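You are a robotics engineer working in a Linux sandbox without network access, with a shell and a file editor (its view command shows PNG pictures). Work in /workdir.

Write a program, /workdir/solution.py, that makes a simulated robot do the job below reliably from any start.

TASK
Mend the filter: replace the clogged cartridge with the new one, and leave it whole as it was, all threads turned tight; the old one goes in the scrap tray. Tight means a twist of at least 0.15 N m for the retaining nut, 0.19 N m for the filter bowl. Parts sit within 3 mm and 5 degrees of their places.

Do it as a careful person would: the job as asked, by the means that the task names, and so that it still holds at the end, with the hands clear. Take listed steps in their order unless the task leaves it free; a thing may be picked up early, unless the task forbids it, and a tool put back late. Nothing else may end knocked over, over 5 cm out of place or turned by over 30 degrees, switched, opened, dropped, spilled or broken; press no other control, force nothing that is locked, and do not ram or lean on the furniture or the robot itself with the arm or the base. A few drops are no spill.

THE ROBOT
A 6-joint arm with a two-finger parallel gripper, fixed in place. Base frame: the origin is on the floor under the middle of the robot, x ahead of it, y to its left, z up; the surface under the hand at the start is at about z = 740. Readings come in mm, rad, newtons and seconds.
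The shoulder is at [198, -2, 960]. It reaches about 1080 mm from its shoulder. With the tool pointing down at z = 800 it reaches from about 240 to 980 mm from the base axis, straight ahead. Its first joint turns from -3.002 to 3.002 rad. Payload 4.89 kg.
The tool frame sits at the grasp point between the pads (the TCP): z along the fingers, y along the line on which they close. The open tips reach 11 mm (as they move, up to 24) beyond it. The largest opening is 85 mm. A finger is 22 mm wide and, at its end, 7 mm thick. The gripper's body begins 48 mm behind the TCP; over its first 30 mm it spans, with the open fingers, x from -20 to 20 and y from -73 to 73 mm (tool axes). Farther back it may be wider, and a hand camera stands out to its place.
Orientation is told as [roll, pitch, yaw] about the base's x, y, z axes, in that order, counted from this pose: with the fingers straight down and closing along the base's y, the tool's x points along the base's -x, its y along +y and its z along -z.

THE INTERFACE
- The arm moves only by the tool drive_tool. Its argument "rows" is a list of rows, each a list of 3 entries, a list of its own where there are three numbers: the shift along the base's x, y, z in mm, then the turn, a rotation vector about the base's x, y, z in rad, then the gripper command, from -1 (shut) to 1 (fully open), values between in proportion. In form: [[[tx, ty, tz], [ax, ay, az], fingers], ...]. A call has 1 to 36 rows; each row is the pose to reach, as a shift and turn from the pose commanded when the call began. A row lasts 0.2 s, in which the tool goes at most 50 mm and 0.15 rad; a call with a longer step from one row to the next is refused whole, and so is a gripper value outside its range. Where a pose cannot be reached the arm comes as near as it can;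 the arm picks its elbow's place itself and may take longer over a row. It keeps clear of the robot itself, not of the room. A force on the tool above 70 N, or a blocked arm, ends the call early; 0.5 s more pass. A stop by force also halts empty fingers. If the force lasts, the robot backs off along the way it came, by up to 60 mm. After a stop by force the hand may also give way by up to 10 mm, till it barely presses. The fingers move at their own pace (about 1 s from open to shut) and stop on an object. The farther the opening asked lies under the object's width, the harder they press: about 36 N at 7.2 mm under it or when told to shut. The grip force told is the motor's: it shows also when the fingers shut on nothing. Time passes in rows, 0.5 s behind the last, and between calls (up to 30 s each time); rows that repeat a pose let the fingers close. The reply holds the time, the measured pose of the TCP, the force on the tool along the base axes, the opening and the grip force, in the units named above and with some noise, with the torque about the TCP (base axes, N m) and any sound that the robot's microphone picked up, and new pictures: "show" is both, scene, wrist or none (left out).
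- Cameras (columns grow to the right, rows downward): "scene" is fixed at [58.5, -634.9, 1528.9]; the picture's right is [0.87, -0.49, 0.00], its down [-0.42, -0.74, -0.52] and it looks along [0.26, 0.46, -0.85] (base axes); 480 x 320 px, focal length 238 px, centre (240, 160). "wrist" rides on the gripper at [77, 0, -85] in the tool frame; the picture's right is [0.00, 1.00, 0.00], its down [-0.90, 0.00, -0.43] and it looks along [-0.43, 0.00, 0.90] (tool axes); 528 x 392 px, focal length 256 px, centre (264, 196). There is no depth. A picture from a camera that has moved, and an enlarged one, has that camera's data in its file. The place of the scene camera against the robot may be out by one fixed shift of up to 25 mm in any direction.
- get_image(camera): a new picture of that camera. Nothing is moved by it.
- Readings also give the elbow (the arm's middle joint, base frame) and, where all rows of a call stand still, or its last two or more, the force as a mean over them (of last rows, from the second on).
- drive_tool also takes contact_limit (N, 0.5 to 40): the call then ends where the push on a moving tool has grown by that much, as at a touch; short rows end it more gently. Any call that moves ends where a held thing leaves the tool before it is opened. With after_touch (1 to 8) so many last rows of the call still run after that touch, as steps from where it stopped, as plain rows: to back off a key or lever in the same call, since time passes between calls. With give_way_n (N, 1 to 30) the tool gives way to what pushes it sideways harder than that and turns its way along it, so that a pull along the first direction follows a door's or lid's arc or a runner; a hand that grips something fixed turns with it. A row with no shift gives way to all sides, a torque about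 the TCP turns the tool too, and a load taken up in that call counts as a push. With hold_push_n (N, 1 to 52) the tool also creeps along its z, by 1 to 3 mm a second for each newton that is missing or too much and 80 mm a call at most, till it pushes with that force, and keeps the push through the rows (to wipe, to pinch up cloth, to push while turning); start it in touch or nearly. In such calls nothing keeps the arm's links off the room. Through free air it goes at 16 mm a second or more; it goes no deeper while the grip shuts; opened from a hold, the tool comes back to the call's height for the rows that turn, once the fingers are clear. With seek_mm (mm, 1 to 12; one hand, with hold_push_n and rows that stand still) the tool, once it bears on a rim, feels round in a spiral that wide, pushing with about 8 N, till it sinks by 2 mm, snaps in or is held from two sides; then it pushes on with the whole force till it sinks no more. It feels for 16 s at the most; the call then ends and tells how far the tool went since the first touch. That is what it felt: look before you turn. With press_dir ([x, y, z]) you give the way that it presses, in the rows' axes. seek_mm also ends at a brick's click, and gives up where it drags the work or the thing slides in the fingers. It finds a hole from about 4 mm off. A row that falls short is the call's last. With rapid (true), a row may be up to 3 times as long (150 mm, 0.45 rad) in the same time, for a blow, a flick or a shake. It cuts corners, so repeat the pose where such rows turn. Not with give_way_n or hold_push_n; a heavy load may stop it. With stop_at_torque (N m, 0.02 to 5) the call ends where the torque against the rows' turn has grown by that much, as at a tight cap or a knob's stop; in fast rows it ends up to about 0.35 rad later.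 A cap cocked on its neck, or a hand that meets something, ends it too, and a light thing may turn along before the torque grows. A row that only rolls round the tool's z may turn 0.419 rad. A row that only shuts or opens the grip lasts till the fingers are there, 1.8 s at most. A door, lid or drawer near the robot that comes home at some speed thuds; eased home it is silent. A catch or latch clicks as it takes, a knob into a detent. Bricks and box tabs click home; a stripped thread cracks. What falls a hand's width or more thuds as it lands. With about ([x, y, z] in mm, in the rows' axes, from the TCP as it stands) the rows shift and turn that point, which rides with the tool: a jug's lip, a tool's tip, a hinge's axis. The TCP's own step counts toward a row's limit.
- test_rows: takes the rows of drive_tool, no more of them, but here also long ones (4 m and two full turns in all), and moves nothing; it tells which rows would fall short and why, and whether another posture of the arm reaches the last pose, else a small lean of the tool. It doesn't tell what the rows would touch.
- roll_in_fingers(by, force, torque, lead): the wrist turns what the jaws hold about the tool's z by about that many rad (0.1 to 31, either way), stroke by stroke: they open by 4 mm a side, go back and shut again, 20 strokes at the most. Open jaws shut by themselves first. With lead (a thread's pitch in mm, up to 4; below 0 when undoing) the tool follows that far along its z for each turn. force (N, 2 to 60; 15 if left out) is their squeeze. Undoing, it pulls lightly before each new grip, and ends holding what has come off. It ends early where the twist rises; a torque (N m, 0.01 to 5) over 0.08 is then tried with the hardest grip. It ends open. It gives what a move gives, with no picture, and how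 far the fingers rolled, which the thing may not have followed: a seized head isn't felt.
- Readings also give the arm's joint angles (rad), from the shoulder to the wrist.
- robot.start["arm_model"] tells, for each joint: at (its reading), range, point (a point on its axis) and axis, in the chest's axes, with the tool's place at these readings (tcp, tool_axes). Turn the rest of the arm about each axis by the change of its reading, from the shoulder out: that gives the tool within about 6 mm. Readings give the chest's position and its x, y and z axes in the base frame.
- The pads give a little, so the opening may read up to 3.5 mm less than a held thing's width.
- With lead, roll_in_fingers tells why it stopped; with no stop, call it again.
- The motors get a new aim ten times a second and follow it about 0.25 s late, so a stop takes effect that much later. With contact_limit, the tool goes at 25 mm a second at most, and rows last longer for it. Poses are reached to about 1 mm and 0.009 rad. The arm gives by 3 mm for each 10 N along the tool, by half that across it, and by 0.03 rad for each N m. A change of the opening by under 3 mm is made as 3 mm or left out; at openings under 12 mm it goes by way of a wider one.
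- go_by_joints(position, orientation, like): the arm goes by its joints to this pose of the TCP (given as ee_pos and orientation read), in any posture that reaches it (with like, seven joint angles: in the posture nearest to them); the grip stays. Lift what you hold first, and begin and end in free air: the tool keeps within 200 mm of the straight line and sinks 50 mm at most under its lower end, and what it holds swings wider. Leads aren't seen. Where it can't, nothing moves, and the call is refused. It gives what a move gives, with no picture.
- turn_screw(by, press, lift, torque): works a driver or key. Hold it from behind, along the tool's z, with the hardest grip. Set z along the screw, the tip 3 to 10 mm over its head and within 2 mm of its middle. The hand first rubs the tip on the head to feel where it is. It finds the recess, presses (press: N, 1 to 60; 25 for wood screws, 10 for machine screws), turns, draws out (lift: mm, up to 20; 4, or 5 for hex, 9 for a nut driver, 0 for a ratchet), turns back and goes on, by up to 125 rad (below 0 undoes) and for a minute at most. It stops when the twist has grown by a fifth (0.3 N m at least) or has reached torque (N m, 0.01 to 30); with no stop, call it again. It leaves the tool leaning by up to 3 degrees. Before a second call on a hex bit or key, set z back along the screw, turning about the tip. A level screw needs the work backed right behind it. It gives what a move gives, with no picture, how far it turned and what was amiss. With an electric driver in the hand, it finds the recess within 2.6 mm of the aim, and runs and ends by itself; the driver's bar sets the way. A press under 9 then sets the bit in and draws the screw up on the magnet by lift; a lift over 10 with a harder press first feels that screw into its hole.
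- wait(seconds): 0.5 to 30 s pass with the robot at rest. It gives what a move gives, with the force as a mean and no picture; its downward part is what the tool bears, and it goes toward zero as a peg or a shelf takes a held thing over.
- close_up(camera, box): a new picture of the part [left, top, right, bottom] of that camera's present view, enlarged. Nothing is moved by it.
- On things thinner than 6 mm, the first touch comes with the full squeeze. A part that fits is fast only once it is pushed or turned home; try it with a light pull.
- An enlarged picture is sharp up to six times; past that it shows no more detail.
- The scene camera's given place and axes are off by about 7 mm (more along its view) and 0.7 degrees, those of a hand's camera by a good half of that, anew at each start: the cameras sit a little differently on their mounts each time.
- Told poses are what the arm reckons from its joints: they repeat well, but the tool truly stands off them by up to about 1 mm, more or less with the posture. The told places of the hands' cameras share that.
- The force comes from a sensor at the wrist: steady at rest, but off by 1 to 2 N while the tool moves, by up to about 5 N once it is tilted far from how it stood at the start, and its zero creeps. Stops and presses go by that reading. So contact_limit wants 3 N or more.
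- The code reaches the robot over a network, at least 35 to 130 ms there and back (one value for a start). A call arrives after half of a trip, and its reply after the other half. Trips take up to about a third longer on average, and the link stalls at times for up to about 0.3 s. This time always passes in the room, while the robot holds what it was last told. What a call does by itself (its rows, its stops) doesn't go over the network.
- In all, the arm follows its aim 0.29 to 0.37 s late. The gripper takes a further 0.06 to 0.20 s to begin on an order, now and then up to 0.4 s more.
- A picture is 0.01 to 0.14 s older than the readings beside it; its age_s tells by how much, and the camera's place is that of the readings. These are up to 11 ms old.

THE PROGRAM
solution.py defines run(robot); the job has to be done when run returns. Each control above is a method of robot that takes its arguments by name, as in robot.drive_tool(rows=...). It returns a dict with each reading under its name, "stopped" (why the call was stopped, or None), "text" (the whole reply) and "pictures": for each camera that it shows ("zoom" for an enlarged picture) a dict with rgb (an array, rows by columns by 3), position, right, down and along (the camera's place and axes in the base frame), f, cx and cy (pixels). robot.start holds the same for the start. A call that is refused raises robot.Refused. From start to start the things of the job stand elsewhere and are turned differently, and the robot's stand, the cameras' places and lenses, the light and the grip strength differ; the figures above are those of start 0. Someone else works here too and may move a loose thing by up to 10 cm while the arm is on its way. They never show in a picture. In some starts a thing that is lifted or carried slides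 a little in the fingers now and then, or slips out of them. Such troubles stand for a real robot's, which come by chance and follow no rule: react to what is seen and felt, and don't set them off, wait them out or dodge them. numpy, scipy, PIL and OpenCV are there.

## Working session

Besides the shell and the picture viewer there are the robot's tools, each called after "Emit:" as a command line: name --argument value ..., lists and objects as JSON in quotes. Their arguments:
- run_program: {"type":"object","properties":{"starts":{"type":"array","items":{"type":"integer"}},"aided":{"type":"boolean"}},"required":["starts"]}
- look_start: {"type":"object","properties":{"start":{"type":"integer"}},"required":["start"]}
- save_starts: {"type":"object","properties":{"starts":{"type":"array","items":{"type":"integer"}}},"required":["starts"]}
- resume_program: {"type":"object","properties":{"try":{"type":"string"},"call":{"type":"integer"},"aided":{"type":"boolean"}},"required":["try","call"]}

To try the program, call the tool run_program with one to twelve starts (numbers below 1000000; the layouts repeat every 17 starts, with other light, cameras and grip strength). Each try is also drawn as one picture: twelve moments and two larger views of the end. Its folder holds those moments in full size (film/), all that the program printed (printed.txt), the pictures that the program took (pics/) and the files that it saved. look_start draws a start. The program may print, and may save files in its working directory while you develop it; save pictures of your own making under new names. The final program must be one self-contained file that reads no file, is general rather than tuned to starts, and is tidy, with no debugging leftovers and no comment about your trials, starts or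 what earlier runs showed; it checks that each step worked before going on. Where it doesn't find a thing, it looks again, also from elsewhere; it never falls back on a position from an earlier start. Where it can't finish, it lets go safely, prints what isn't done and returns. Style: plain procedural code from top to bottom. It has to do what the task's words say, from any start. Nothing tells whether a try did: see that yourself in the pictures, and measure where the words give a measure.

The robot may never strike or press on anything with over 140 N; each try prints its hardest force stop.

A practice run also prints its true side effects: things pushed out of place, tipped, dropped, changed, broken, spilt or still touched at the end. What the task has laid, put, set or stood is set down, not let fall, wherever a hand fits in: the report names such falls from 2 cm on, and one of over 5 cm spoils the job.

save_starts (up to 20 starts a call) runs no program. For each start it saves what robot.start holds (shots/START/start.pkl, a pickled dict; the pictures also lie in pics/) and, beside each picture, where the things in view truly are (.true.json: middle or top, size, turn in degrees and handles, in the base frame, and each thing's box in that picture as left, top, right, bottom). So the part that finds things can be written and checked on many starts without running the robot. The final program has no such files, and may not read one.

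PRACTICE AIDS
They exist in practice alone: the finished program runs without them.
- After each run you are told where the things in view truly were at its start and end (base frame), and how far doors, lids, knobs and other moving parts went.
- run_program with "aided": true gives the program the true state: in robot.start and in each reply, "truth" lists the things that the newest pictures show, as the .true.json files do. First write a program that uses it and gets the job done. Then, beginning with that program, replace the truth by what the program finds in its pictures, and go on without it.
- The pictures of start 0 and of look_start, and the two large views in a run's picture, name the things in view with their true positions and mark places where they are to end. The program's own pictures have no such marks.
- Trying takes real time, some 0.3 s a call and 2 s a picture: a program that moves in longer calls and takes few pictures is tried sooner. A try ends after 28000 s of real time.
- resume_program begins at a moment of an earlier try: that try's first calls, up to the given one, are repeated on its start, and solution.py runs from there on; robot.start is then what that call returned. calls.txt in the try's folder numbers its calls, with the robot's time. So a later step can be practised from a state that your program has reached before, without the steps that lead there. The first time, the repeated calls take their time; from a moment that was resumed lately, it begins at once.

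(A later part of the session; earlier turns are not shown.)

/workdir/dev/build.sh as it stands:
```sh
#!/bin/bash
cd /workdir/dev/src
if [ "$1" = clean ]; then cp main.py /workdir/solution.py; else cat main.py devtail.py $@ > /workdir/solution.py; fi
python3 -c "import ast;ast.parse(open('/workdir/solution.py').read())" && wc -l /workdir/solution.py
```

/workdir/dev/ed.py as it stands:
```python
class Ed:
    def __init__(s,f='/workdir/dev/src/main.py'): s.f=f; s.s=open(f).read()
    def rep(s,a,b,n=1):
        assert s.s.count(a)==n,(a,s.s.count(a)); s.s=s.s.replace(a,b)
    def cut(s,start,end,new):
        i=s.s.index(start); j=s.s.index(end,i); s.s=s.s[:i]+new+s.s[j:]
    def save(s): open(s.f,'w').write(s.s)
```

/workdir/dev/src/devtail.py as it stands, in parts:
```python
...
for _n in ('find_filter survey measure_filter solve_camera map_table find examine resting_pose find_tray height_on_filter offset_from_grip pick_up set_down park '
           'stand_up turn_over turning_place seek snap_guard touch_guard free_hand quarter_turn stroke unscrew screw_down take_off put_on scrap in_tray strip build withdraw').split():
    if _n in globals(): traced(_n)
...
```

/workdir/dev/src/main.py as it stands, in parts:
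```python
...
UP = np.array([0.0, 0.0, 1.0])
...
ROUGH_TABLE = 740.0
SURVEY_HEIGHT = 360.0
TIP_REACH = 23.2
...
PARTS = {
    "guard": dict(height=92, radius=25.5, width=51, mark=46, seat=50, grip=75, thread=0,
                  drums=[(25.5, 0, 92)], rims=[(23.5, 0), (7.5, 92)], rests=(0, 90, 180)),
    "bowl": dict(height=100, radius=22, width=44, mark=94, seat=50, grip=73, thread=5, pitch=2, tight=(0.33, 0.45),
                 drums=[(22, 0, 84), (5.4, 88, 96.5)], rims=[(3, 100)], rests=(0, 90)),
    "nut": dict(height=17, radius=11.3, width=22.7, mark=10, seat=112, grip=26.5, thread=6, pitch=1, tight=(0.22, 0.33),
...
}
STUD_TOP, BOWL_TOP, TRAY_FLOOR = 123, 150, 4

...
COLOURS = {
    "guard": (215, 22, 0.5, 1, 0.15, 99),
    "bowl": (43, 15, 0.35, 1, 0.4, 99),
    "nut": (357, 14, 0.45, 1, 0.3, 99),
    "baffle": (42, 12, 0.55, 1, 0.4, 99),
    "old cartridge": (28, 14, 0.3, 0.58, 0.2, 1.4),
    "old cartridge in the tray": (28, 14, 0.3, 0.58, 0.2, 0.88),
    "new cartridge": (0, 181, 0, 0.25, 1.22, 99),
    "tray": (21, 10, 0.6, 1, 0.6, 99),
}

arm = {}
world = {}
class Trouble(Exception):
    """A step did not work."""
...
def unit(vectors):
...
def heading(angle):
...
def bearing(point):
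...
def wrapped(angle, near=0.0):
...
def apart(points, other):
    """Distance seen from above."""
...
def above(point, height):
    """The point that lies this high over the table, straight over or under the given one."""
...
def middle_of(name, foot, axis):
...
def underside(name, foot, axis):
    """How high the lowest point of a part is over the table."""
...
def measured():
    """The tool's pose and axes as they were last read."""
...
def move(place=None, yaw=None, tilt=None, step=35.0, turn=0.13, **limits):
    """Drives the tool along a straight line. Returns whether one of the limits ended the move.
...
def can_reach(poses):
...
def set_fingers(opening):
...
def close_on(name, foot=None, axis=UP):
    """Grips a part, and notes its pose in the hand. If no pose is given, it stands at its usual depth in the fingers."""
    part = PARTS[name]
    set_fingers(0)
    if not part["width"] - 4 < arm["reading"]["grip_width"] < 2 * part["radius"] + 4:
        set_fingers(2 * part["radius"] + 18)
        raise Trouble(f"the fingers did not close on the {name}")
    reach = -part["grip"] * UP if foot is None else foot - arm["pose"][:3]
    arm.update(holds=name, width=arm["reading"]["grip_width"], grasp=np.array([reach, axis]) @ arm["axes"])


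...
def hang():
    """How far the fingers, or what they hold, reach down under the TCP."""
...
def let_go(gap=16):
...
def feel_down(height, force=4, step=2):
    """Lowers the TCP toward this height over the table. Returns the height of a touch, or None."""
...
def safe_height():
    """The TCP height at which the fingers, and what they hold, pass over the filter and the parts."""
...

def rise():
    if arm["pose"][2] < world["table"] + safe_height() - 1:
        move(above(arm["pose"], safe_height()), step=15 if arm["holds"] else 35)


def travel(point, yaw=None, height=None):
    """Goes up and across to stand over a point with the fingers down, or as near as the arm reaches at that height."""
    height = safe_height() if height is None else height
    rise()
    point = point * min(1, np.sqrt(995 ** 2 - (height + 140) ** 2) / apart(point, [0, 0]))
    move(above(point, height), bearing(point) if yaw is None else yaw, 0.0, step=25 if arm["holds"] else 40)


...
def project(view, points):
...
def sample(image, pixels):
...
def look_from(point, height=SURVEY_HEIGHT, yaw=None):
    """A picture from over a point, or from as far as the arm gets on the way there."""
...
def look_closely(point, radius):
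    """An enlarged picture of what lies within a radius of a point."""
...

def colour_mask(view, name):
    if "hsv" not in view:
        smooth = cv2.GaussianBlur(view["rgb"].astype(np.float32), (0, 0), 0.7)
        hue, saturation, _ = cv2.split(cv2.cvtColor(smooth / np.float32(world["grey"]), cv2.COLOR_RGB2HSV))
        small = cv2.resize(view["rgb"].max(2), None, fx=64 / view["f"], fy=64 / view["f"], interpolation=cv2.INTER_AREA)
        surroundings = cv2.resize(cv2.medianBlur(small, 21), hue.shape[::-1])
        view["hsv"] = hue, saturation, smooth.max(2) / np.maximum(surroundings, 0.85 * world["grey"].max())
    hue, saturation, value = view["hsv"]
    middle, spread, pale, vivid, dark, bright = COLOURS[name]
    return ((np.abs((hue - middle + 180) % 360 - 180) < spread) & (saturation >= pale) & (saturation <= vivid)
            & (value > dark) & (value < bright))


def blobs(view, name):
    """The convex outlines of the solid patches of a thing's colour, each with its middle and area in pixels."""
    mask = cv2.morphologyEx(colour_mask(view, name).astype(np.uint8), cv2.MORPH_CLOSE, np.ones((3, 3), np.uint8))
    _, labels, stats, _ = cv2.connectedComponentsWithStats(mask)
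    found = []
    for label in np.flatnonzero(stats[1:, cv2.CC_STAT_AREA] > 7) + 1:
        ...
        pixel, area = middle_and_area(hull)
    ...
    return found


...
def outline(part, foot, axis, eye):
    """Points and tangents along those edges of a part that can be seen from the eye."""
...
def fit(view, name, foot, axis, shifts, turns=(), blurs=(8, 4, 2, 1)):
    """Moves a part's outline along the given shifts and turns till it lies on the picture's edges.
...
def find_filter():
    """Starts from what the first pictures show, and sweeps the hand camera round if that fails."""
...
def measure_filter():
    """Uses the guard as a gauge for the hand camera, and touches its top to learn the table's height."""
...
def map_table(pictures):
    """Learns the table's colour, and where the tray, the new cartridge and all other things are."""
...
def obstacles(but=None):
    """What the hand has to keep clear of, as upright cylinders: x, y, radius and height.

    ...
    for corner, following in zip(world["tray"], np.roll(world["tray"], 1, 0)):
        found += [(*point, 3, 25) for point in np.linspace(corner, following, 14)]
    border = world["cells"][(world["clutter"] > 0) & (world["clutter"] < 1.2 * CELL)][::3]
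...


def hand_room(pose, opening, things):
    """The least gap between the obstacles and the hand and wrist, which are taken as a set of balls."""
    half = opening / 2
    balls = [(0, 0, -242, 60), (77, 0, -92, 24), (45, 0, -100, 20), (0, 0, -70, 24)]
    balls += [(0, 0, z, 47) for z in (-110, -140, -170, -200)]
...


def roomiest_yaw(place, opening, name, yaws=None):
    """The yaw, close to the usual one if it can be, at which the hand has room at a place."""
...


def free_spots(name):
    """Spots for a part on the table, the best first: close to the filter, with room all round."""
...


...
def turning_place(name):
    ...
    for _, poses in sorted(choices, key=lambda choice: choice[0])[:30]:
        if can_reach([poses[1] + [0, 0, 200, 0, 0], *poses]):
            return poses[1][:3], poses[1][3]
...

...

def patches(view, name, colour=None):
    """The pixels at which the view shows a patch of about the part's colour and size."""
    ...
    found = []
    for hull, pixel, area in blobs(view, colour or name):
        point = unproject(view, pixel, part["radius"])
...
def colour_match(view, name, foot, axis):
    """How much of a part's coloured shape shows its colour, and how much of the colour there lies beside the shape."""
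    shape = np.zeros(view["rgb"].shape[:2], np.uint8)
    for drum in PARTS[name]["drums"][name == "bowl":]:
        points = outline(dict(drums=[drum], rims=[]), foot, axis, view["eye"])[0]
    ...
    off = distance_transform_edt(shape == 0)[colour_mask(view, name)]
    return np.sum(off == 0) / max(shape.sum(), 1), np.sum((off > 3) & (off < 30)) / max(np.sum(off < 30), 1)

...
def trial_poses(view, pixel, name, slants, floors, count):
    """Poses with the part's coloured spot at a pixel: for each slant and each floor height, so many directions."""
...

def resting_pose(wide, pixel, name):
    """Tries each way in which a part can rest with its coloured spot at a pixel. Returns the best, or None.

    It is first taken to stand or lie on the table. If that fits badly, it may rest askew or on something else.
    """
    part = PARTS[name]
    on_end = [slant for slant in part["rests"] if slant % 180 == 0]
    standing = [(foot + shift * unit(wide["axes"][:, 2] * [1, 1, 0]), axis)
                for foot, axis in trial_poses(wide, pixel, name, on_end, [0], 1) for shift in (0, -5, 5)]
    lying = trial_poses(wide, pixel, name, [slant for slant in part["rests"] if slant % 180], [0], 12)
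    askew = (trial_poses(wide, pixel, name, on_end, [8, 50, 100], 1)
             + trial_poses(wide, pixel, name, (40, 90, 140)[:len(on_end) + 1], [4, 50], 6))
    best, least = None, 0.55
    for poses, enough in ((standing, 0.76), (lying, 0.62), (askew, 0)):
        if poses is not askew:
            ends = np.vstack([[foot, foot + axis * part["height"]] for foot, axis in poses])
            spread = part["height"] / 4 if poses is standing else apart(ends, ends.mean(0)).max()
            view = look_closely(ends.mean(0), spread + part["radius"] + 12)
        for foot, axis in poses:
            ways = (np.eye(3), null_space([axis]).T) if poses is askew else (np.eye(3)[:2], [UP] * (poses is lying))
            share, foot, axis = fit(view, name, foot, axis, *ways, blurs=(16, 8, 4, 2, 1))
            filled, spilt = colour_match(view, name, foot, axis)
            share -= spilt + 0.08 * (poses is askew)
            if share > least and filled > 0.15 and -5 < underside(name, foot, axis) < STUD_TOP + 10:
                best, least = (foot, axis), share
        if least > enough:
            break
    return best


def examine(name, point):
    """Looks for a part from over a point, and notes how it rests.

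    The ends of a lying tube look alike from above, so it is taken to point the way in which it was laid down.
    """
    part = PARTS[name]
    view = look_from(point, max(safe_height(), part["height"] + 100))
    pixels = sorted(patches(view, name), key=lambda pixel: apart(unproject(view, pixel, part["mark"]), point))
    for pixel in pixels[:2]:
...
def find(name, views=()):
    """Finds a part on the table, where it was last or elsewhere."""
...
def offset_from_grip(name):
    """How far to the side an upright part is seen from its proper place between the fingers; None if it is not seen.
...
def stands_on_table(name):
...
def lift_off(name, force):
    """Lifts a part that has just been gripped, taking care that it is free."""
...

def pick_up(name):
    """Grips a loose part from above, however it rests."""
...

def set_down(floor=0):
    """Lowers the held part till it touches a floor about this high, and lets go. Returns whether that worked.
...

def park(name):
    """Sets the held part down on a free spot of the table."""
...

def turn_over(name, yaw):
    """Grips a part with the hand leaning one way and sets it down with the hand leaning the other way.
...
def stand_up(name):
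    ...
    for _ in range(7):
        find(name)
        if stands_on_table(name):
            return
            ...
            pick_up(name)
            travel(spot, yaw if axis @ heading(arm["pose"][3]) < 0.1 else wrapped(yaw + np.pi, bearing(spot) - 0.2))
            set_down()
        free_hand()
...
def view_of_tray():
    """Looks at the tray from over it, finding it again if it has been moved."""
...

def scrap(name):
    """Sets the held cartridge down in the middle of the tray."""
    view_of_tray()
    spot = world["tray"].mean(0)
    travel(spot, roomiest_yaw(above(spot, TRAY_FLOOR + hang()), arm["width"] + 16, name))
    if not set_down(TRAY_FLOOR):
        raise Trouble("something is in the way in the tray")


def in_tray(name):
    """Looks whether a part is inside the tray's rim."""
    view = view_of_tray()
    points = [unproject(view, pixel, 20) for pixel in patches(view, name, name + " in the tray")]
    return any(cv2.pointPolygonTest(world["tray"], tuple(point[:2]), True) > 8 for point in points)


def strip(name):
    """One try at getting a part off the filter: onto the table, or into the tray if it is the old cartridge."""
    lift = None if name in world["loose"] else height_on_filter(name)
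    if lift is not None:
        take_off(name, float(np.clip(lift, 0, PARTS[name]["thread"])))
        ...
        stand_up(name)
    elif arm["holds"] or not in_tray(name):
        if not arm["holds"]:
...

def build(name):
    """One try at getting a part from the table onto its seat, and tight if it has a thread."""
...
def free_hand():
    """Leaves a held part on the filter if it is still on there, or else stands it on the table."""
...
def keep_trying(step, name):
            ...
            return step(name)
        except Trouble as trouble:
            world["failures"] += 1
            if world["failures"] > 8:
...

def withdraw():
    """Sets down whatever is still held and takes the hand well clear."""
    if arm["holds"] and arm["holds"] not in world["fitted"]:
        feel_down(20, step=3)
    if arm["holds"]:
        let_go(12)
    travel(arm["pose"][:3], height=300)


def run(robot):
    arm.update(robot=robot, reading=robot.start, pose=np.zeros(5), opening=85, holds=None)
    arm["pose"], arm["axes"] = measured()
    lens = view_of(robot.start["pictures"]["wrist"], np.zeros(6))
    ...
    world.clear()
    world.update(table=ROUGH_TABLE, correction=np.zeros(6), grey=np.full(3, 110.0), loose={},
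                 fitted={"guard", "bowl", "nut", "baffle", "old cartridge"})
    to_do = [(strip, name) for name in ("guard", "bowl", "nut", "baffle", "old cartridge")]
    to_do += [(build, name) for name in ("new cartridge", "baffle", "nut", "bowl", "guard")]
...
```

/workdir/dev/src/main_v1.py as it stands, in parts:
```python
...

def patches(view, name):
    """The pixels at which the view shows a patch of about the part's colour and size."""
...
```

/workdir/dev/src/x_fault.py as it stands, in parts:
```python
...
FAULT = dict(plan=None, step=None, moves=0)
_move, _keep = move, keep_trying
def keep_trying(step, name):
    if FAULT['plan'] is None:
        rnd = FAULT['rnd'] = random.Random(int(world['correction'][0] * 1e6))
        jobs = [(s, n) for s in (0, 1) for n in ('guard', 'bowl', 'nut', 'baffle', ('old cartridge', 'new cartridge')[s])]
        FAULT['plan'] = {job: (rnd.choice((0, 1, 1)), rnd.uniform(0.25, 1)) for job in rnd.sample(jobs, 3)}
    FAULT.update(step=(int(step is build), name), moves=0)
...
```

```bash
cd /workdir/dev; cat > /tmp/e6.py <<'E'
import sys; sys.path.insert(0,'/workdir/dev')
from ed import Ed
e=Ed()
# rising with a leaning hand
e.cut('def rise():','def travel(','''def rise():
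    """Goes up to the safe height. A leaning hand is righted on the way, as soon as it is clear of the parts."""
    if abs(arm["pose"][4]) > 0.05:
        move(above(arm["pose"], CLEAR_HEIGHT), step=15)
        move(tilt=0.0)
    if arm["pose"][2] < world["table"] + safe_height() - 1:
        move(above(arm["pose"], safe_height()), step=15 if arm["holds"] else 35)


''')
e.rep('SURVEY_HEIGHT = 360.0','SURVEY_HEIGHT, CLEAR_HEIGHT = 360.0, 135.0')
e.rep('can_reach([poses[1] + [0, 0, 200, 0, 0], *poses])','can_reach([poses[1] + [0, 0, 200, 0, 0], *poses, poses[-1] + [0, 0, CLEAR_HEIGHT, 0, 0]])')
# width of the grip
e.rep('''    set_fingers(0)
    if not part["width"] - 4 < arm["reading"]["grip_width"] < 2 * part["radius"] + 4:
        set_fingers(2 * part["radius"] + 18)
''','''    least, most = [part["height"]] * 2 if abs(axis @ arm["axes"][:, 1]) > 0.7 else (part["width"], 2 * part["radius"])
    set_fingers(0)
    if not least - 4 < arm["reading"]["grip_width"] < most + 4:
        set_fingers(most + 18)
''')
# line of sight
e.rep('''    """The least gap between the obstacles and the hand and wrist, which are taken as a set of balls."""''',
'''    """The least gap between the obstacles and the hand, the wrist and the camera's line of sight, all taken as balls."""''')
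e.rep('(45, 0, -100, 20), (0, 0, -70, 24)]','(45, 0, -100, 20), (0, 0, -70, 24), (55, 0, -55, 8), (38, 0, -32, 8)]')
# colour of the old cartridge
e.rep('''    "old cartridge in the tray": (28, 14, 0.3, 0.58, 0.2, 0.88),
''','')
e.rep('''    middle, spread, pale, vivid, dark, bright = COLOURS[name]
''','''    middle, spread, pale, vivid, dark, bright = COLOURS[name]
    if name == "old cartridge":
        corners = np.array([above(corner, height) for corner in world["tray"] for height in (0, TRAY_RIM + 5)])
        bright = np.where(covered(view, [corners]), DARKER_THAN_TRAY, bright)
''')
e.rep('''    "tray": (21, 10, 0.6, 1, 0.6, 99),
}
''','''    "tray": (21, 10, 0.6, 1, 0.6, 99),
}
DARKER_THAN_TRAY = 0.88
''')
e.rep('STUD_TOP, BOWL_TOP, TRAY_FLOOR = 123, 150, 4','STUD_TOP, BOWL_TOP, TRAY_FLOOR, TRAY_RIM = 123, 150, 4, 24')
e.rep('found += [(*point, 3, 25) for point in','found += [(*point, 3, TRAY_RIM) for point in')
e.rep('''def colour_mask(view, name):''','''def covered(view, bodies):
    """Which pixels are covered by convex bodies, each given by points on it."""
    mask = np.zeros(view["rgb"].shape[:2], np.uint8)
    for points in bodies:
        cv2.fillConvexPoly(mask, cv2.convexHull(np.int32(np.clip(project(view, points), -9999, 9999))), 1)
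    return mask > 0


def colour_mask(view, name):''')
e.cut('    shape = np.zeros(view["rgb"].shape[:2], np.uint8)\n    for drum','    return np.sum(off == 0)','''    drums = PARTS[name]["drums"][name == "bowl":]
    shape = covered(view, [outline(dict(drums=[drum], rims=[]), foot, axis, view["eye"])[0] for drum in drums])
    off = distance_transform_edt(~shape)[colour_mask(view, name)]
''')
e.rep('def patches(view, name, colour=None):','def patches(view, name):')
e.rep('blobs(view, colour or name)','blobs(view, name)')
e.rep('patches(view, name, name + " in the tray")','patches(view, name)')
# resting pose
e.cut('def resting_pose(','def examine(','''def resting_pose(wide, pixel, name):
    """Tries each way in which a part can rest with its coloured spot at a pixel. Returns the best, or None.

    It is first taken to stand or lie on the table. If that fits badly, it may rest askew or on something else.
    """
    part = PARTS[name]
    on_end = [slant for slant in part["rests"] if slant % 180 == 0]
    standing = [(foot + shift * unit(wide["axes"][:, 2] * [1, 1, 0]), axis)
                for foot, axis in trial_poses(wide, pixel, name, on_end, [0], 1) for shift in (0, -5, 5)]
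    lying = trial_poses(wide, pixel, name, [slant for slant in part["rests"] if slant % 180], [0], max(part["mark"] // 2, 12))
    askew = (trial_poses(wide, pixel, name, on_end, [8, 50, 100], 1)
             + trial_poses(wide, pixel, name, (40, 90, 140)[:len(on_end) + 1], [4, 50], 6))
    results = []
    for poses, enough in ((standing, 0.76), (lying, 0.62), (askew, 0)):
        if poses is askew:
            askew += [pose for _, pose in results[:4]]
        else:
            ends = np.vstack([[foot, foot + axis * part["height"]] for foot, axis in poses])
            spread = part["height"] / 4 if poses is standing else apart(ends, ends.mean(0)).max()
            view = look_closely(ends.mean(0), spread + part["radius"] + 12)
        blurs = (4, 2, 1) if name == "bowl" and poses is not standing else (16, 8, 4, 2, 1)
        for foot, axis in poses:
            ways = (np.eye(3), null_space([axis]).T) if poses is askew else (np.eye(3)[:2], [UP] * (poses is lying))
            share, foot, axis = fit(view, name, foot, axis, *ways, blurs=blurs)
            filled, spilt = colour_match(view, name, foot, axis)
            if filled > 0.15 and -5 < underside(name, foot, axis) < STUD_TOP + 10:
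                results.append((share - spilt - 0.08 * (poses is askew), (foot, axis)))
        results.sort(key=lambda result: -result[0])
        if results and results[0][0] > max(enough, 0.55):
            return results[0][1]
    return None


''')
e.rep('''    view = look_from(point, max(safe_height(), part["height"] + 100))
''','''    view = look_from(point, max(safe_height(), part["height"] + 100), bearing(point) + (0, 1.4, -1.4)[world["failures"] % 3])
''')
e.rep('grey=np.full(3, 110.0), loose={},','grey=np.full(3, 110.0), loose={}, failures=0,')
# gripping
e.cut('def roomiest_yaw(','def free_spots(','''def best_way(ways, name):
    """Of several (place, yaw, opening, drawback), the one with room for the hand and about the usual yaw.

    Returns the room, the place, the yaw and the opening.
    """
    things = obstacles(name)
    rooms = [hand_room(np.array([*place, yaw, 0]), opening, things) for place, yaw, opening, _ in ways]
    best = np.argmax([min(room, 22) + 2 * min(room, 4) - 2 * abs(yaw - bearing(place)) - drawback
                      for room, (place, yaw, _, drawback) in zip(rooms, ways)])
    return rooms[best], *ways[best][:3]


def any_yaw(place, opening):
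    return [(place, bearing(place) + swing, opening, 0) for swing in np.arange(-2.6, 2.3, 0.2)]


def reachable_yaw(yaw, point):
    usual = bearing(point) - 0.2
    return np.clip(wrapped(yaw, usual), usual - 2.7, usual + 2.7)


''')
e.cut('def pick_up(name):','def set_down(','''def best_grip(name):
    """How to grip a loose part from above. A lying one is taken across if it can be, or else higher up or by its ends."""
    part = PARTS[name]
    foot, axis = world["loose"][name]
    steep, reach = axis[2] ** 2, part["grip"] - part["height"] / 2
    along = min(reach, 0.3 * part["height"])
    place = middle_of(name, foot, axis) + axis * axis[2] * along
    place = place + UP * (steep * (reach - along) + (1 - steep) * max(26.5 - part["radius"], 6))
    if steep > 0.95:
        return best_way(any_yaw(place, 2 * part["radius"] + 18), name)
    ways = []
    for yaw in bearing(axis) + np.array([0, np.pi]):
        ways += [(place, reachable_yaw(yaw, place), 2 * part["radius"] + gap, 18 - gap) for gap in (18, 8)]
        if part["height"] > 60:
            ways.append((place + 14 * UP, reachable_yaw(yaw, place), 2 * part["radius"] + 12, 30))
        else:
            ways.append((place, reachable_yaw(yaw + np.pi / 2, place), max(part["height"], 2 * part["radius"]) + 12, 30))
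    return best_way(ways, name)


def pick_up(name):
    """Grips a loose part from above, however it rests, and lifts it off."""
    foot, axis = world["loose"][name]
    _, place, yaw, arm["opening"] = best_grip(name)
    level = place[2] - world["table"]
    travel(place, yaw, max(safe_height(), level + 45))
    touch = feel_down(level, step=6)
    if touch is not None and touch > level + 12:
        raise Trouble(f"something is in the way of the {name}")
    if touch is not None:
        move(above(place, touch + 3))
    elif stands_on_table(name):
        offset = offset_from_grip(name)
        if offset is None or np.linalg.norm(offset) > 6:
            raise Trouble(f"the {name} is no longer where it was")
        move(above(measured()[0][:3] + offset, level))
    close_on(name, foot + (arm["pose"][:3] - place) * [1, 1, 0], axis)
    lift_off(name, 15)


''')
e.cut('def park(name):','def turn_over(','''def bring_over(spot, floor=0):
    """Carries the held part over a spot, with the hand turned so that it will have room down there."""
    travel(spot, best_way(any_yaw(above(spot, floor + hang()), arm["width"] + 16), arm["holds"])[2])


def park(name, shun=()):
    """Sets the held part down on a free spot of the table, well away from the points to shun."""
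    tried = []
    for spot in free_spots(name):
        if len(tried) < 4 and all(apart(spot, other) > 70 for other in tried) and all(apart(spot, other) > 130 for other in shun):
            tried.append(spot)
            bring_over(spot)
            if set_down():
                return
    raise Trouble(f"there is no free spot for the {name}")


def get_at(name):
    """Finds a part, and moves the guard or the bowl away if that leaves the hand no room to grip it."""
    find(name)
    for other in ("guard", "bowl"):
        point = middle_of(name, *world["loose"][name])
        close = other != name and other in world["loose"] and apart(middle_of(other, *world["loose"][other]), point) < 115
        if close and best_grip(name)[0] < 4:
            find(other)
            pick_up(other)
            park(other, [point])
            find(name)


''')
e.rep('''        find(name)
        if stands_on_table(name):''','''        get_at(name)
        if stands_on_table(name):''')
e.rep('''            travel(spot, yaw if axis @ heading(arm["pose"][3]) < 0.1 else wrapped(yaw + np.pi, bearing(spot) - 0.2))
''','''            travel(spot, yaw if abs(axis[2]) > 0.97 else reachable_yaw(arm["pose"][3] + yaw - bearing(-axis), spot))
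''')
e.rep('''    spot = world["tray"].mean(0)
    travel(spot, roomiest_yaw(above(spot, TRAY_FLOOR + hang()), arm["width"] + 16, name))
''','''    bring_over(world["tray"].mean(0), TRAY_FLOOR)
''')
e.cut('    elif arm["holds"] or not in_tray(name):','def build(','''    elif arm["holds"] or world["failures"] < 4 or not in_tray(name):
        if not arm["holds"]:
            get_at(name)
            pick_up(name)
        scrap(name)
        if not in_tray(name):
            raise Trouble("the old cartridge is not in the tray")


''')
e.save()
s=open('src/devtail.py').read().replace('roomiest_yaw','best_way').replace("'stand_up turn_over","'get_at stand_up turn_over")
open('src/devtail.py','w').write(s)
E
python3 /tmp/e6.py; grep -n roomiest src/main.py; export OMP_NUM_THREADS=1; ONLY=bowl STEP=4 python3 t_rest.py 025_start21 022; ONLY="old cartridge" python3 t_rest.py 025
```

```text
14 cases 14 odd
025_start21 144 bowl 2 5.4 90.0 [0.83 0.  ] (90, array([-0.1, -0.5, -0.4]))
025_start21 172 bowl 2 5.7 90.0 [0.81 0.  ] (90, array([ 0.1, -0.3, -0.4]))
025_start21 202 bowl 2 5.8 90.0 [0.82 0.  ] (90, array([-0. , -0.7, -0.4]))
025_start21 236 bowl 2 6.2 90.0 [0.81 0.  ] (90, array([-0.1, -0.7, -0.4]))
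025_start21 264 bowl 2 4.8 90.0 [0.83 0.  ] (90, array([-0. , -0.6, -0.4]))
025_start21 294 bowl 2 5.1 90.0 [0.81 0.  ] (90, array([ 0.2, -0.9, -0.4]))
025_start21 328 bowl 2 4.9 90.0 [0.82 0.  ] (90, array([ 0.1, -0.8, -0.4]))
025_start21 352 bowl 2 5.0 90.0 [0.81 0.  ] (90, array([ 0. , -0.7, -0.4]))
025_start21 384 bowl 2 4.1 90.0 [0.8 0. ] (90, array([ 0.2, -0.5, -0.4]))
025_start21 410 bowl 2 4.9 90.0 [0.81 0.  ] (90, array([ 0.1, -0.7, -0.4]))
025_start21 440 bowl 2 4.2 90.0 [0.83 0.  ] (90, array([ 0.2, -0.9, -0.4]))
025_start21 474 bowl 2 4.9 90.0 [0.81 0.  ] (90, array([ 0.1, -0.7, -0.4]))
025_start21 498 bowl 2 4.9 90.0 [0.82 0.  ] (90, array([-0. , -0.6, -0.4]))
022_start14 1246 bowl 2 4.4 90.0 [0.63 0.05] []
1 cases 1 odd
025_start29 263 old cartridge 2 2.6 90.0 [0.98 0.  ] (90, array([ 0.9, -1.1, -0.3]))
```

```bash
cd /workdir/dev; cat > /tmp/e7.py <<'E'
import sys; sys.path.insert(0,'/workdir/dev')
from ed import Ed
e=Ed()
e.rep('''        move(above(arm["pose"], CLEAR_HEIGHT), step=15)
''','''        move(above(arm["pose"], max(arm["pose"][2] - world["table"], CLEAR_HEIGHT)), step=15)
''')
e.cut('def scrap(name):','def in_tray(','')
e.rep('''def strip(name):''','''def scrap(name):
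    """Sets a part down in the middle of the tray, picking it up first if it has fallen."""
    if not arm["holds"]:
        get_at(name)
        pick_up(name)
    view_of_tray()
    bring_over(world["tray"].mean(0), TRAY_FLOOR)
    if not (set_down(TRAY_FLOOR) and in_tray(name)):
        raise Trouble(f"the {name} is not in the tray")


def size_up(_):
    """One try at finding and measuring the filter and all that is round it."""
    pictures = find_filter()
    measure_filter()
    world["lost at"] = world["filter"]
    map_table(pictures)


def strip(name):''')
e.cut('    elif arm["holds"] or world["failures"] < 4','def build(','''    elif arm["holds"] or world["failures"] < 4 or not in_tray(name):
        scrap(name)


''')
e.rep('''        except Trouble as trouble:
            world["failures"] += 1''','''        except (Trouble, arm["robot"].Refused) as trouble:
            world["failures"] += 1''')
e.cut('def withdraw():','def run(','''def withdraw():
    """Sets down whatever is still held and takes the hand well clear."""
    with suppress(Trouble):
        free_hand()
    with suppress(Trouble):
        if arm["holds"]:
            feel_down(20, step=3)
            let_go(12)
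        travel(arm["pose"][:3], height=300)


''')
e.cut('    to_do = [(strip, name)','    withdraw()\n','''    to_do = [(size_up, "filter")]
    to_do += [(strip, name) for name in ("guard", "bowl", "nut", "baffle", "old cartridge")]
    to_do += [(build, name) for name in ("new cartridge", "baffle", "nut", "bowl", "guard")]
    try:
        while to_do:
            keep_trying(*to_do[0])
            to_do.pop(0)
        print("The filter has its new cartridge and is whole and tight; the old one is in the tray.")
    except (Trouble, robot.Refused) as trouble:
        verbs = {size_up: "measuring", strip: "taking off", build: "fitting"}
        print(f"Stopped because {trouble}. Not done: {', '.join(f'{verbs[step]} the {name}' for step, name in to_do)}.")
''')
e.save()
s=open('src/x_fault.py').read()
s=s.replace("    if FAULT['plan'] is None:","    if step is size_up: return _keep(step, name)\n    if FAULT['plan'] is None:")
s=s.replace("rnd.sample(jobs, 3)","rnd.sample(jobs, 2) + [(rnd.choice((0, 1)), 'guard')]")
open('src/x_fault.py','w').write(s)
E
python3 /tmp/e7.py; cd ../runs; for r in 020_* 021_*; do echo -n "$r "; grep "TRUTH bowl guard" $r/log.txt | sed 's/.*guard//' | uniq | awk -F'yaw ' '{split($2,a," "); printf "%s ",a[1]}' | tr ' ' '\n' | uniq | tr '\n' ' '; echo; done; cd ../dev; ./build.sh x_fault.py
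```

```text
020_start0 180.0 -180.0 
020_start11 180.0 -180.0 
020_start13 -90.0 -89.0 
020_start16 180.0 -179.0 
020_start3 180.0 
020_start8 180.0 
021_start12 -90.0 
021_start14 180.0 -179.0 -180.0 
021_start15 180.0 -180.0 
021_start19 -180.0 
021_start22 -90.0 -89.0 
021_start23 -90.0 -89.0 
021_start4 180.0 
021_start7 180.0 
021_start8 180.0 -177.0 
021_start9 -90.0 
1297 /workdir/solution.py
```

Emit:
run_program --starts '[21,24,25,26,29,30]' --aided true

```text
start 21: the program ran to its end; ended at 1501 s after 622 calls; force stops 0; side effects: none; picture: runs/026_start21/film.png
truly, at the start (base frame, mm): cartridge middle [351.0, -665.0, 757.0], turned -132.0 degrees; bowl guard middle [520.0, -700.0, 836.0], turned 180.0 degrees; scrap tray top [223.0, -602.0, 744.0], turned 54.0 degrees; scrap tray middle [223.0, -602.0, 752.0], turned 54.0 degrees
truly, at the end (base frame, mm): cartridge middle [520.0, -700.0, 824.0], turned -99.0 degrees; retaining nut middle [520.0, -700.0, 860.0], turned 85.0 degrees; filter bowl middle [520.0, -700.0, 840.0], turned 132.0 degrees; bowl guard middle [520.0, -700.0, 836.0], turned 26.0 degrees; scrap tray top [223.0, -602.0, 744.0], turned 54.0 degrees; leaflet middle [484.0, -898.0, 873.0], turned -178.0 degrees; scrap tray middle [223.0, -602.0, 752.0], turned 54.0 degrees
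FAULT (0, 'guard') [-44.  44. 245.] call 38
Trying again: the guard slipped out of the fingers.
FAULT (0, 'baffle') [  0.   0. 176.] call 267
Trying again: the baffle slipped out of the fingers.
Trying again: the baffle is no longer where it was.
FAULT (1, 'guard') [ 11. 123. 245.] call 547
Trying again: the guard slipped out of the fingers.
The filter has its new cartridge and is whole and tight; the old one is in the tray.
calls 622 cpu 96

start 24: the program ran to its end; ended at 1297 s after 539 calls; force stops 0; side effects: none; picture: runs/026_start24/film.png
truly, at the start (base frame, mm): cartridge middle [414.0, -685.0, 757.0], turned 143.0 degrees; bowl guard middle [520.0, -650.0, 836.0], turned 180.0 degrees; scrap tray top [276.0, -503.0, 744.0], turned -175.0 degrees
truly, at the end (base frame, mm): cartridge middle [520.0, -650.0, 824.0], turned 94.0 degrees; retaining nut middle [520.0, -650.0, 860.0], turned 84.0 degrees; filter bowl middle [520.0, -650.0, 840.0], turned -173.0 degrees; bowl guard middle [520.0, -650.0, 836.0], turned -177.0 degrees; clogged cartridge middle [276.0, -503.0, 761.0], turned 170.0 degrees; scrap tray top [276.0, -503.0, 744.0], turned -175.0 degrees; leaflet middle [585.0, -922.0, 873.0], turned 171.0 degrees; scrap tray middle [276.0, -503.0, 752.0], turned -175.0 degrees
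FAULT (1, 'bowl') [  9.  65. 222.] call 384
Trying again: the bowl slipped out of the fingers.
FAULT (1, 'guard') [-100.  100.  211.] call 503
Trying again: the guard slipped out of the fingers.
The filter has its new cartridge and is whole and tight; the old one is in the tray.
calls 539 cpu 40

start 25: the program ran to its end; ended at 1305 s after 535 calls; force stops 0; side effects: none; picture: runs/026_start25/film.png
truly, at the start (base frame, mm): cartridge middle [380.0, -724.0, 757.0], turned -69.0 degrees; bowl guard middle [570.0, -650.0, 836.0], turned 180.0 degrees; clogged cartridge middle [570.0, -650.0, 824.0], turned 180.0 degrees; scrap tray top [403.0, -577.0, 744.0], turned -63.0 degrees
truly, at the end (base frame, mm): retaining nut middle [570.0, -650.0, 860.0], turned 77.0 degrees; filter bowl middle [570.0, -650.0, 840.0], turned 131.0 degrees; bowl guard middle [570.0, -650.0, 836.0], turned -180.0 degrees; clogged cartridge middle [404.0, -580.0, 761.0], turned -130.0 degrees; scrap tray top [403.0, -577.0, 744.0], turned -63.0 degrees; leaflet middle [514.0, -895.0, 873.0], turned -178.0 degrees; scrap tray middle [403.0, -577.0, 752.0], turned -63.0 degrees
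FAULT (0, 'guard') [-32. 114. 245.] call 38
Trying again: the guard slipped out of the fingers.
FAULT (1, 'new cartridge') [-20.  -8. 187.] call 238
Trying again: the new cartridge slipped out of the fingers.
FAULT (1, 'guard') [-33. 114. 234.] call 499
Trying again: the guard slipped out of the fingers.
The filter has its new cartridge and is whole and tight; the old one is in the tray.
calls 535 cpu 33

start 26: the program ran to its end; ended at 1596 s after 740 calls; force stops 0; side effects: af worn was dropped, not set down; picture: runs/026_start26/film.png
truly, at the start (base frame, mm): cartridge middle [602.0, 162.0, 757.0], turned -29.0 degrees; filter bowl middle [600.0, 470.0, 840.0], turned -90.0 degrees; bowl guard middle [600.0, 470.0, 836.0], turned -90.0 degrees; scrap tray top [522.0, 331.0, 744.0], turned -35.0 degrees; scrap tray middle [522.0, 331.0, 752.0], turned -35.0 degrees
truly, at the end (base frame, mm): cartridge middle [600.0, 470.0, 824.0], turned -13.0 degrees; baffle middle [601.0, 470.0, 846.0], turned -97.0 degrees; retaining nut middle [600.0, 470.0, 860.0], turned 175.0 degrees; filter bowl middle [600.0, 470.0, 840.0], turned -134.0 degrees; bowl guard middle [313.0, 1034.0, 766.0], turned 104.0 degrees; clogged cartridge middle [521.0, 330.0, 761.0], turned -126.0 degrees; scrap tray top [522.0, 332.0, 744.0], turned -34.0 degrees; leaflet middle [791.0, 564.0, 873.0], turned -88.0 degrees; scrap tray middle [522.0, 332.0, 752.0], turned -34.0 degrees
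FAULT (0, 'old cartridge') [ -65. -112.  210.] call 216
Trying again: the old cartridge slipped out of the fingers.
FAULT (1, 'new cartridge') [   1. -163.  187.] call 255
Trying again: the new cartridge slipped out of the fingers.
Trying again: the fingers did not close on the new cartridge.
FAULT (1, 'guard') [-70.  -0. 245.] call 561
Trying again: the guard slipped out of the fingers.
Trying again: the guard is nowhere to be seen.
Trying again: the guard is nowhere to be seen.
Trying again: the guard is nowhere to be seen.
Trying again: the guard is nowhere to be seen.
Trying again: the guard is nowhere to be seen.
Trying again: the guard is nowhere to be seen.
Trying again: the guard is nowhere to be seen.
Stopped because the guard is nowhere to be seen. Not done: fitting the guard.
calls 740 cpu 53

start 29: the program ran to its end; ended at 2649 s after 1110 calls; force stops 0; side effects: none; picture: runs/026_start29/film.png
truly, at the start (base frame, mm): cartridge middle [513.0, 273.0, 757.0], turned 53.0 degrees; filter bowl middle [600.0, 470.0, 840.0], turned -90.0 degrees; bowl guard middle [600.0, 470.0, 836.0], turned -90.0 degrees; scrap tray top [641.0, 176.0, 744.0], turned -94.0 degrees
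truly, at the end (base frame, mm): cartridge middle [600.0, 470.0, 824.0], turned 41.0 degrees; retaining nut middle [600.0, 470.0, 860.0], turned 148.0 degrees; filter bowl middle [600.0, 470.0, 840.0], turned -139.0 degrees; bowl guard middle [600.0, 470.0, 836.0], turned -85.0 degrees; clogged cartridge middle [642.0, 176.0, 761.0], turned -113.0 degrees; scrap tray top [641.0, 176.0, 744.0], turned -94.0 degrees; leaflet middle [819.0, 354.0, 873.0], turned -91.0 degrees; scrap tray middle [641.0, 176.0, 752.0], turned -94.0 degrees
FAULT (1, 'baffle') [-11.  -3. 178.] call 258
Trying again: the baffle slipped out of the fingers.
Trying again: the baffle does not stay upright.
Trying again: the baffle does not stay upright.
Trying again: the baffle does not stay upright.
Trying again: the baffle does not stay upright.
FAULT (1, 'guard') [ -40. -141.  203.] call 1074
Trying again: the guard slipped out of the fingers.
The filter has its new cartridge and is whole and tight; the old one is in the tray.
calls 1110 cpu 121

start 30: the program ran to its end; ended at 1176 s after 492 calls; force stops 0; side effects: none; picture: runs/026_start30/film.png
truly, at the start (base frame, mm): cartridge middle [697.0, 608.0, 757.0], turned -81.0 degrees; filter bowl middle [600.0, 570.0, 840.0], turned -90.0 degrees; bowl guard middle [600.0, 570.0, 836.0], turned -90.0 degrees; scrap tray top [563.0, 330.0, 744.0], turned -5.0 degrees
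truly, at the end (base frame, mm): cartridge middle [600.0, 570.0, 824.0], turned -91.0 degrees; retaining nut middle [600.0, 570.0, 860.0], turned 168.0 degrees; filter bowl middle [600.0, 570.0, 840.0], turned -45.0 degrees; bowl guard middle [600.0, 570.0, 836.0], turned -89.0 degrees; clogged cartridge middle [565.0, 330.0, 761.0], turned -81.0 degrees; scrap tray top [563.0, 330.0, 744.0], turned -5.0 degrees; leaflet middle [871.0, 546.0, 873.0], turned -99.0 degrees; scrap tray middle [563.0, 330.0, 752.0], turned -5.0 degrees
FAULT (0, 'guard') [  0.   0. 181.] call 38
Trying again: the guard slipped out of the fingers.
FAULT (0, 'bowl') [-94.  13. 229.] call 98
Trying again: the bowl slipped out of the fingers.
FAULT (1, 'bowl') [-94.  12. 194.] call 396
Trying again: the bowl slipped out of the fingers.
The filter has its new cartridge and is whole and tight; the old one is in the tray.
calls 492 cpu 24
```

```bash
cd /workdir/runs; awk '/FAULT/{c++} c==1' 026_start26/log.txt | grep -v "< fit\|shows\|free_hand" | grep -v "TRUTH [^c]" | cut -c1-190 | head -62 | tail -54; echo; awk '/FAULT/{c++} c==1' 026_start29/log.txt | grep  "TRUTH baffle\|< resting\|> turn_over\|< turning\|> pick_up\|feel_down" | cut -c1-140 | head -30
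```

```text
       > height_on_filter old cartridge
 219     drive n6 t536.0 p[601.0, 469.9, 915.3] o[0.0, -0.002, 0.663] F[-0.5, 0.3, 0.1] Tz-0.01 w85.3 g0.1   
 220     close_up [209, 144, 330, 234]
       > scrap old cartridge
         > get_at old cartridge
           > find old cartridge
 221         drive n8 t538.6 p[535.4, 357.1, 1100.8] o[-0.004, 0.0, 0.592] F[0.0, 0.6, -0.2] Tz-0.03 w85.3 g0.2   
 222         get_image 
             > examine old cartridge [537.51 359.02 754.1 ]
 223           drive n13 t542.0 p[537.5, 358.6, 916.3] o[0.003, -0.002, 1.986] F[0.1, 0.5, 0.5] Tz0.0 w85.3 g0.1   
 224           get_image 
               > resting_pose view [270.15 165.05] old cartridge
 225             close_up [225, 129, 317, 197]
               < resting_pose  ([534.69 356.86 740.8 ],[0. 0. 1.])
             < examine  True
         > pick_up old cartridge
           < best_way  (6.09,[534.69 356.86 778.8 ],0.99,44.60)
 226       drive n10 t545.4 p[534.6, 356.9, 916.0] o[0.002, -0.005, 0.991] F[0.3, 0.1, 0.6] Tz-0.01 w45.1 g0.0   
 227         drive n24 t551.8 p[534.7, 356.7, 779.1] o[0.002, -0.005, 0.991] F[0.1, 0.5, 0.4] Tz0.0 w45.1 g0.1 {'contact_limit': 4}  
 228         drive n1 t552.7 p[534.7, 356.7, 779.1] o[0.002, -0.005, 0.991] F[-0.1, 0.4, 0.5] Tz0.0 w45.1 g0.0 {'contact_limit': 4}  
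           > offset_from_grip old cartridge
 229         close_up [197, 193, 347, 304]
           < offset_from_grip  [1.58 1.7  0.  ]
 230       drive n3 t554.5 p[536.2, 358.3, 778.9] o[0.002, -0.005, 0.991] F[-0.5, 0.2, 0.6] Tz0.0 w45.1 g0.0   
 231       drive n3 t556.3 p[536.3, 358.3, 779.0] o[0.002, -0.005, 0.991] F[-0.5, 0.2, 0.8] Tz-0.01 w26.7 g35.6   
 232       drive n11 t559.2 p[537.2, 358.1, 795.1] o[0.002, -0.005, 0.991] F[-0.3, 0.5, 0.0] Tz-0.02 w26.7 g35.9 {'contact_limit': 15}  
 232          HELD clogged cartridge [ 2.5  -0.18 -2.91] tilt 0
 233     drive n11 t562.0 p[536.0, 358.1, 928.0] o[0.002, -0.005, 0.991] F[-0.7, 0.5, 0.2] Tz-0.02 w26.7 g35.9   
 233        HELD clogged cartridge [ 2.39 -0.35 -3.01] tilt 0
 234     drive n6 t563.9 p[521.2, 332.7, 955.9] o[-0.003, -0.002, 0.573] F[-0.3, 0.5, -0.2] Tz-0.01 w26.7 g35.7   
 234        HELD clogged cartridge [ 2.81 -0.18 -3.1 ] tilt 0
 235     get_image 
 235        HELD clogged cartridge [ 2.81 -0.18 -3.1 ] tilt 0
         < see_tray  True
         < best_way  (26.69,[523.04 331.14 782.8 ],0.56,42.70)
 236     drive n4 t565.5 p[523.0, 331.2, 927.9] o[-0.003, -0.002, 0.564] F[-0.1, 0.2, 0.3] Tz0.0 w26.7 g35.2   
 236        HELD clogged cartridge [ 2.37  0.11 -3.1 ] tilt 0
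         > set_down 4
 237         drive n24 t571.7 p[523.4, 331.1, 795.6] o[-0.003, -0.002, 0.564] F[-0.1, 0.3, 0.7] Tz-0.02 w26.5 g35.9 {'contact_limit': 4}  
 237            HELD clogged cartridge [ 3.19 -0.44 -2.4 ] tilt 0
 238         drive n1 t572.6 p[523.4, 331.1, 795.7] o[-0.003, -0.002, 0.564] F[-0.3, 0.2, 0.7] Tz-0.01 w26.5 g35.4 {'contact_limit': 4}  
 238            HELD clogged cartridge [ 3.19 -0.44 -2.3 ] tilt 0
 239         drive n24 t575.2 p[523.4, 331.2, 779.2] o[-0.003, -0.002, 0.564] F[-0.3, 0.1, 0.7] Tz0.0 w26.5 g36.0 {'contact_limit': 4} stopped in row 10: the force on the tool changed by as 
 239            HELD clogged cartridge [ 2.71  0.32 -2.81] tilt 0
           < feel_down  38.40
 240       drive n3 t576.8 p[523.4, 331.3, 779.2] o[-0.003, -0.002, 0.564] F[-0.2, 0.3, 0.7] Tz0.0 w42.4 g0.0   
 241       drive n6 t578.7 p[522.5, 331.0, 915.2] o[-0.003, -0.002, 0.564] F[-0.3, 0.7, 0.0] Tz-0.02 w42.4 g0.0   
         < set_down  True
         > in_tray old cartridge
 242       drive n4 t580.2 p[522.8, 331.0, 955.3] o[-0.003, -0.002, 0.564] F[-0.1, 0.3, -0.1] Tz-0.04 w85.3 g0.0   
 243       get_image 
           < see_tray  True
         < in_tray  True
     > build new cartridge

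               < resting_pose  ([489.15 443.32 751.8 ],[ 0.  0. -1.])
               < resting_pose  ([501.18 368.47 740.5 ],[0. 0. 1.])
           > pick_up guard
               < feel_down  75.40
               < resting_pose  ([489.21 443.2  751.8 ],[ 0.  0. -1.])
               < resting_pose  ([459.8  488.74 740.5 ],[0. 0. 1.])
           > pick_up bowl
               < feel_down  73.30
               < resting_pose  ([489.04 443.34 751.8 ],[ 0.  0. -1.])
         < turning_place  ([335.91 484.2  765.5 ],1.21)
         > pick_up baffle
 313          TRUTH baffle [489.0, 443.0, 746.0] yaw -68.0 tilt 180
           < feel_down  28.80
 320          TRUTH baffle [335.0, 485.0, 745.0] yaw -29.0 tilt 180
               < resting_pose  ([336.21 483.96 751.8 ],[ 0.  0. -1.])
         < turning_place  ([335.91 484.2  765.5 ],1.21)
         > turn_over baffle 1.21
 333          TRUTH baffle [336.0, 485.0, 746.0] yaw -30.0 tilt 180
             < feel_down  24.90
 340            TRUTH baffle [331.0, 457.0, 745.0] yaw -24.0 tilt 180
               < resting_pose  ([331.4  456.46 751.8 ],[ 0.  0. -1.])
         < turning_place  ([335.91 484.2  765.5 ],1.21)
         > pick_up baffle
 354          TRUTH baffle [331.0, 457.0, 746.0] yaw -24.0 tilt 180
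           < feel_down  28.90
               < resting_pose  ([335.83 483.19 751.8 ],[ 0.  0. -1.])
         < turning_place  ([335.91 484.2  765.5 ],1.21)
         > turn_over baffle 1.21
 374          TRUTH baffle [336.0, 484.0, 746.0] yaw -8.0 tilt 180
             < feel_down  25.70
```

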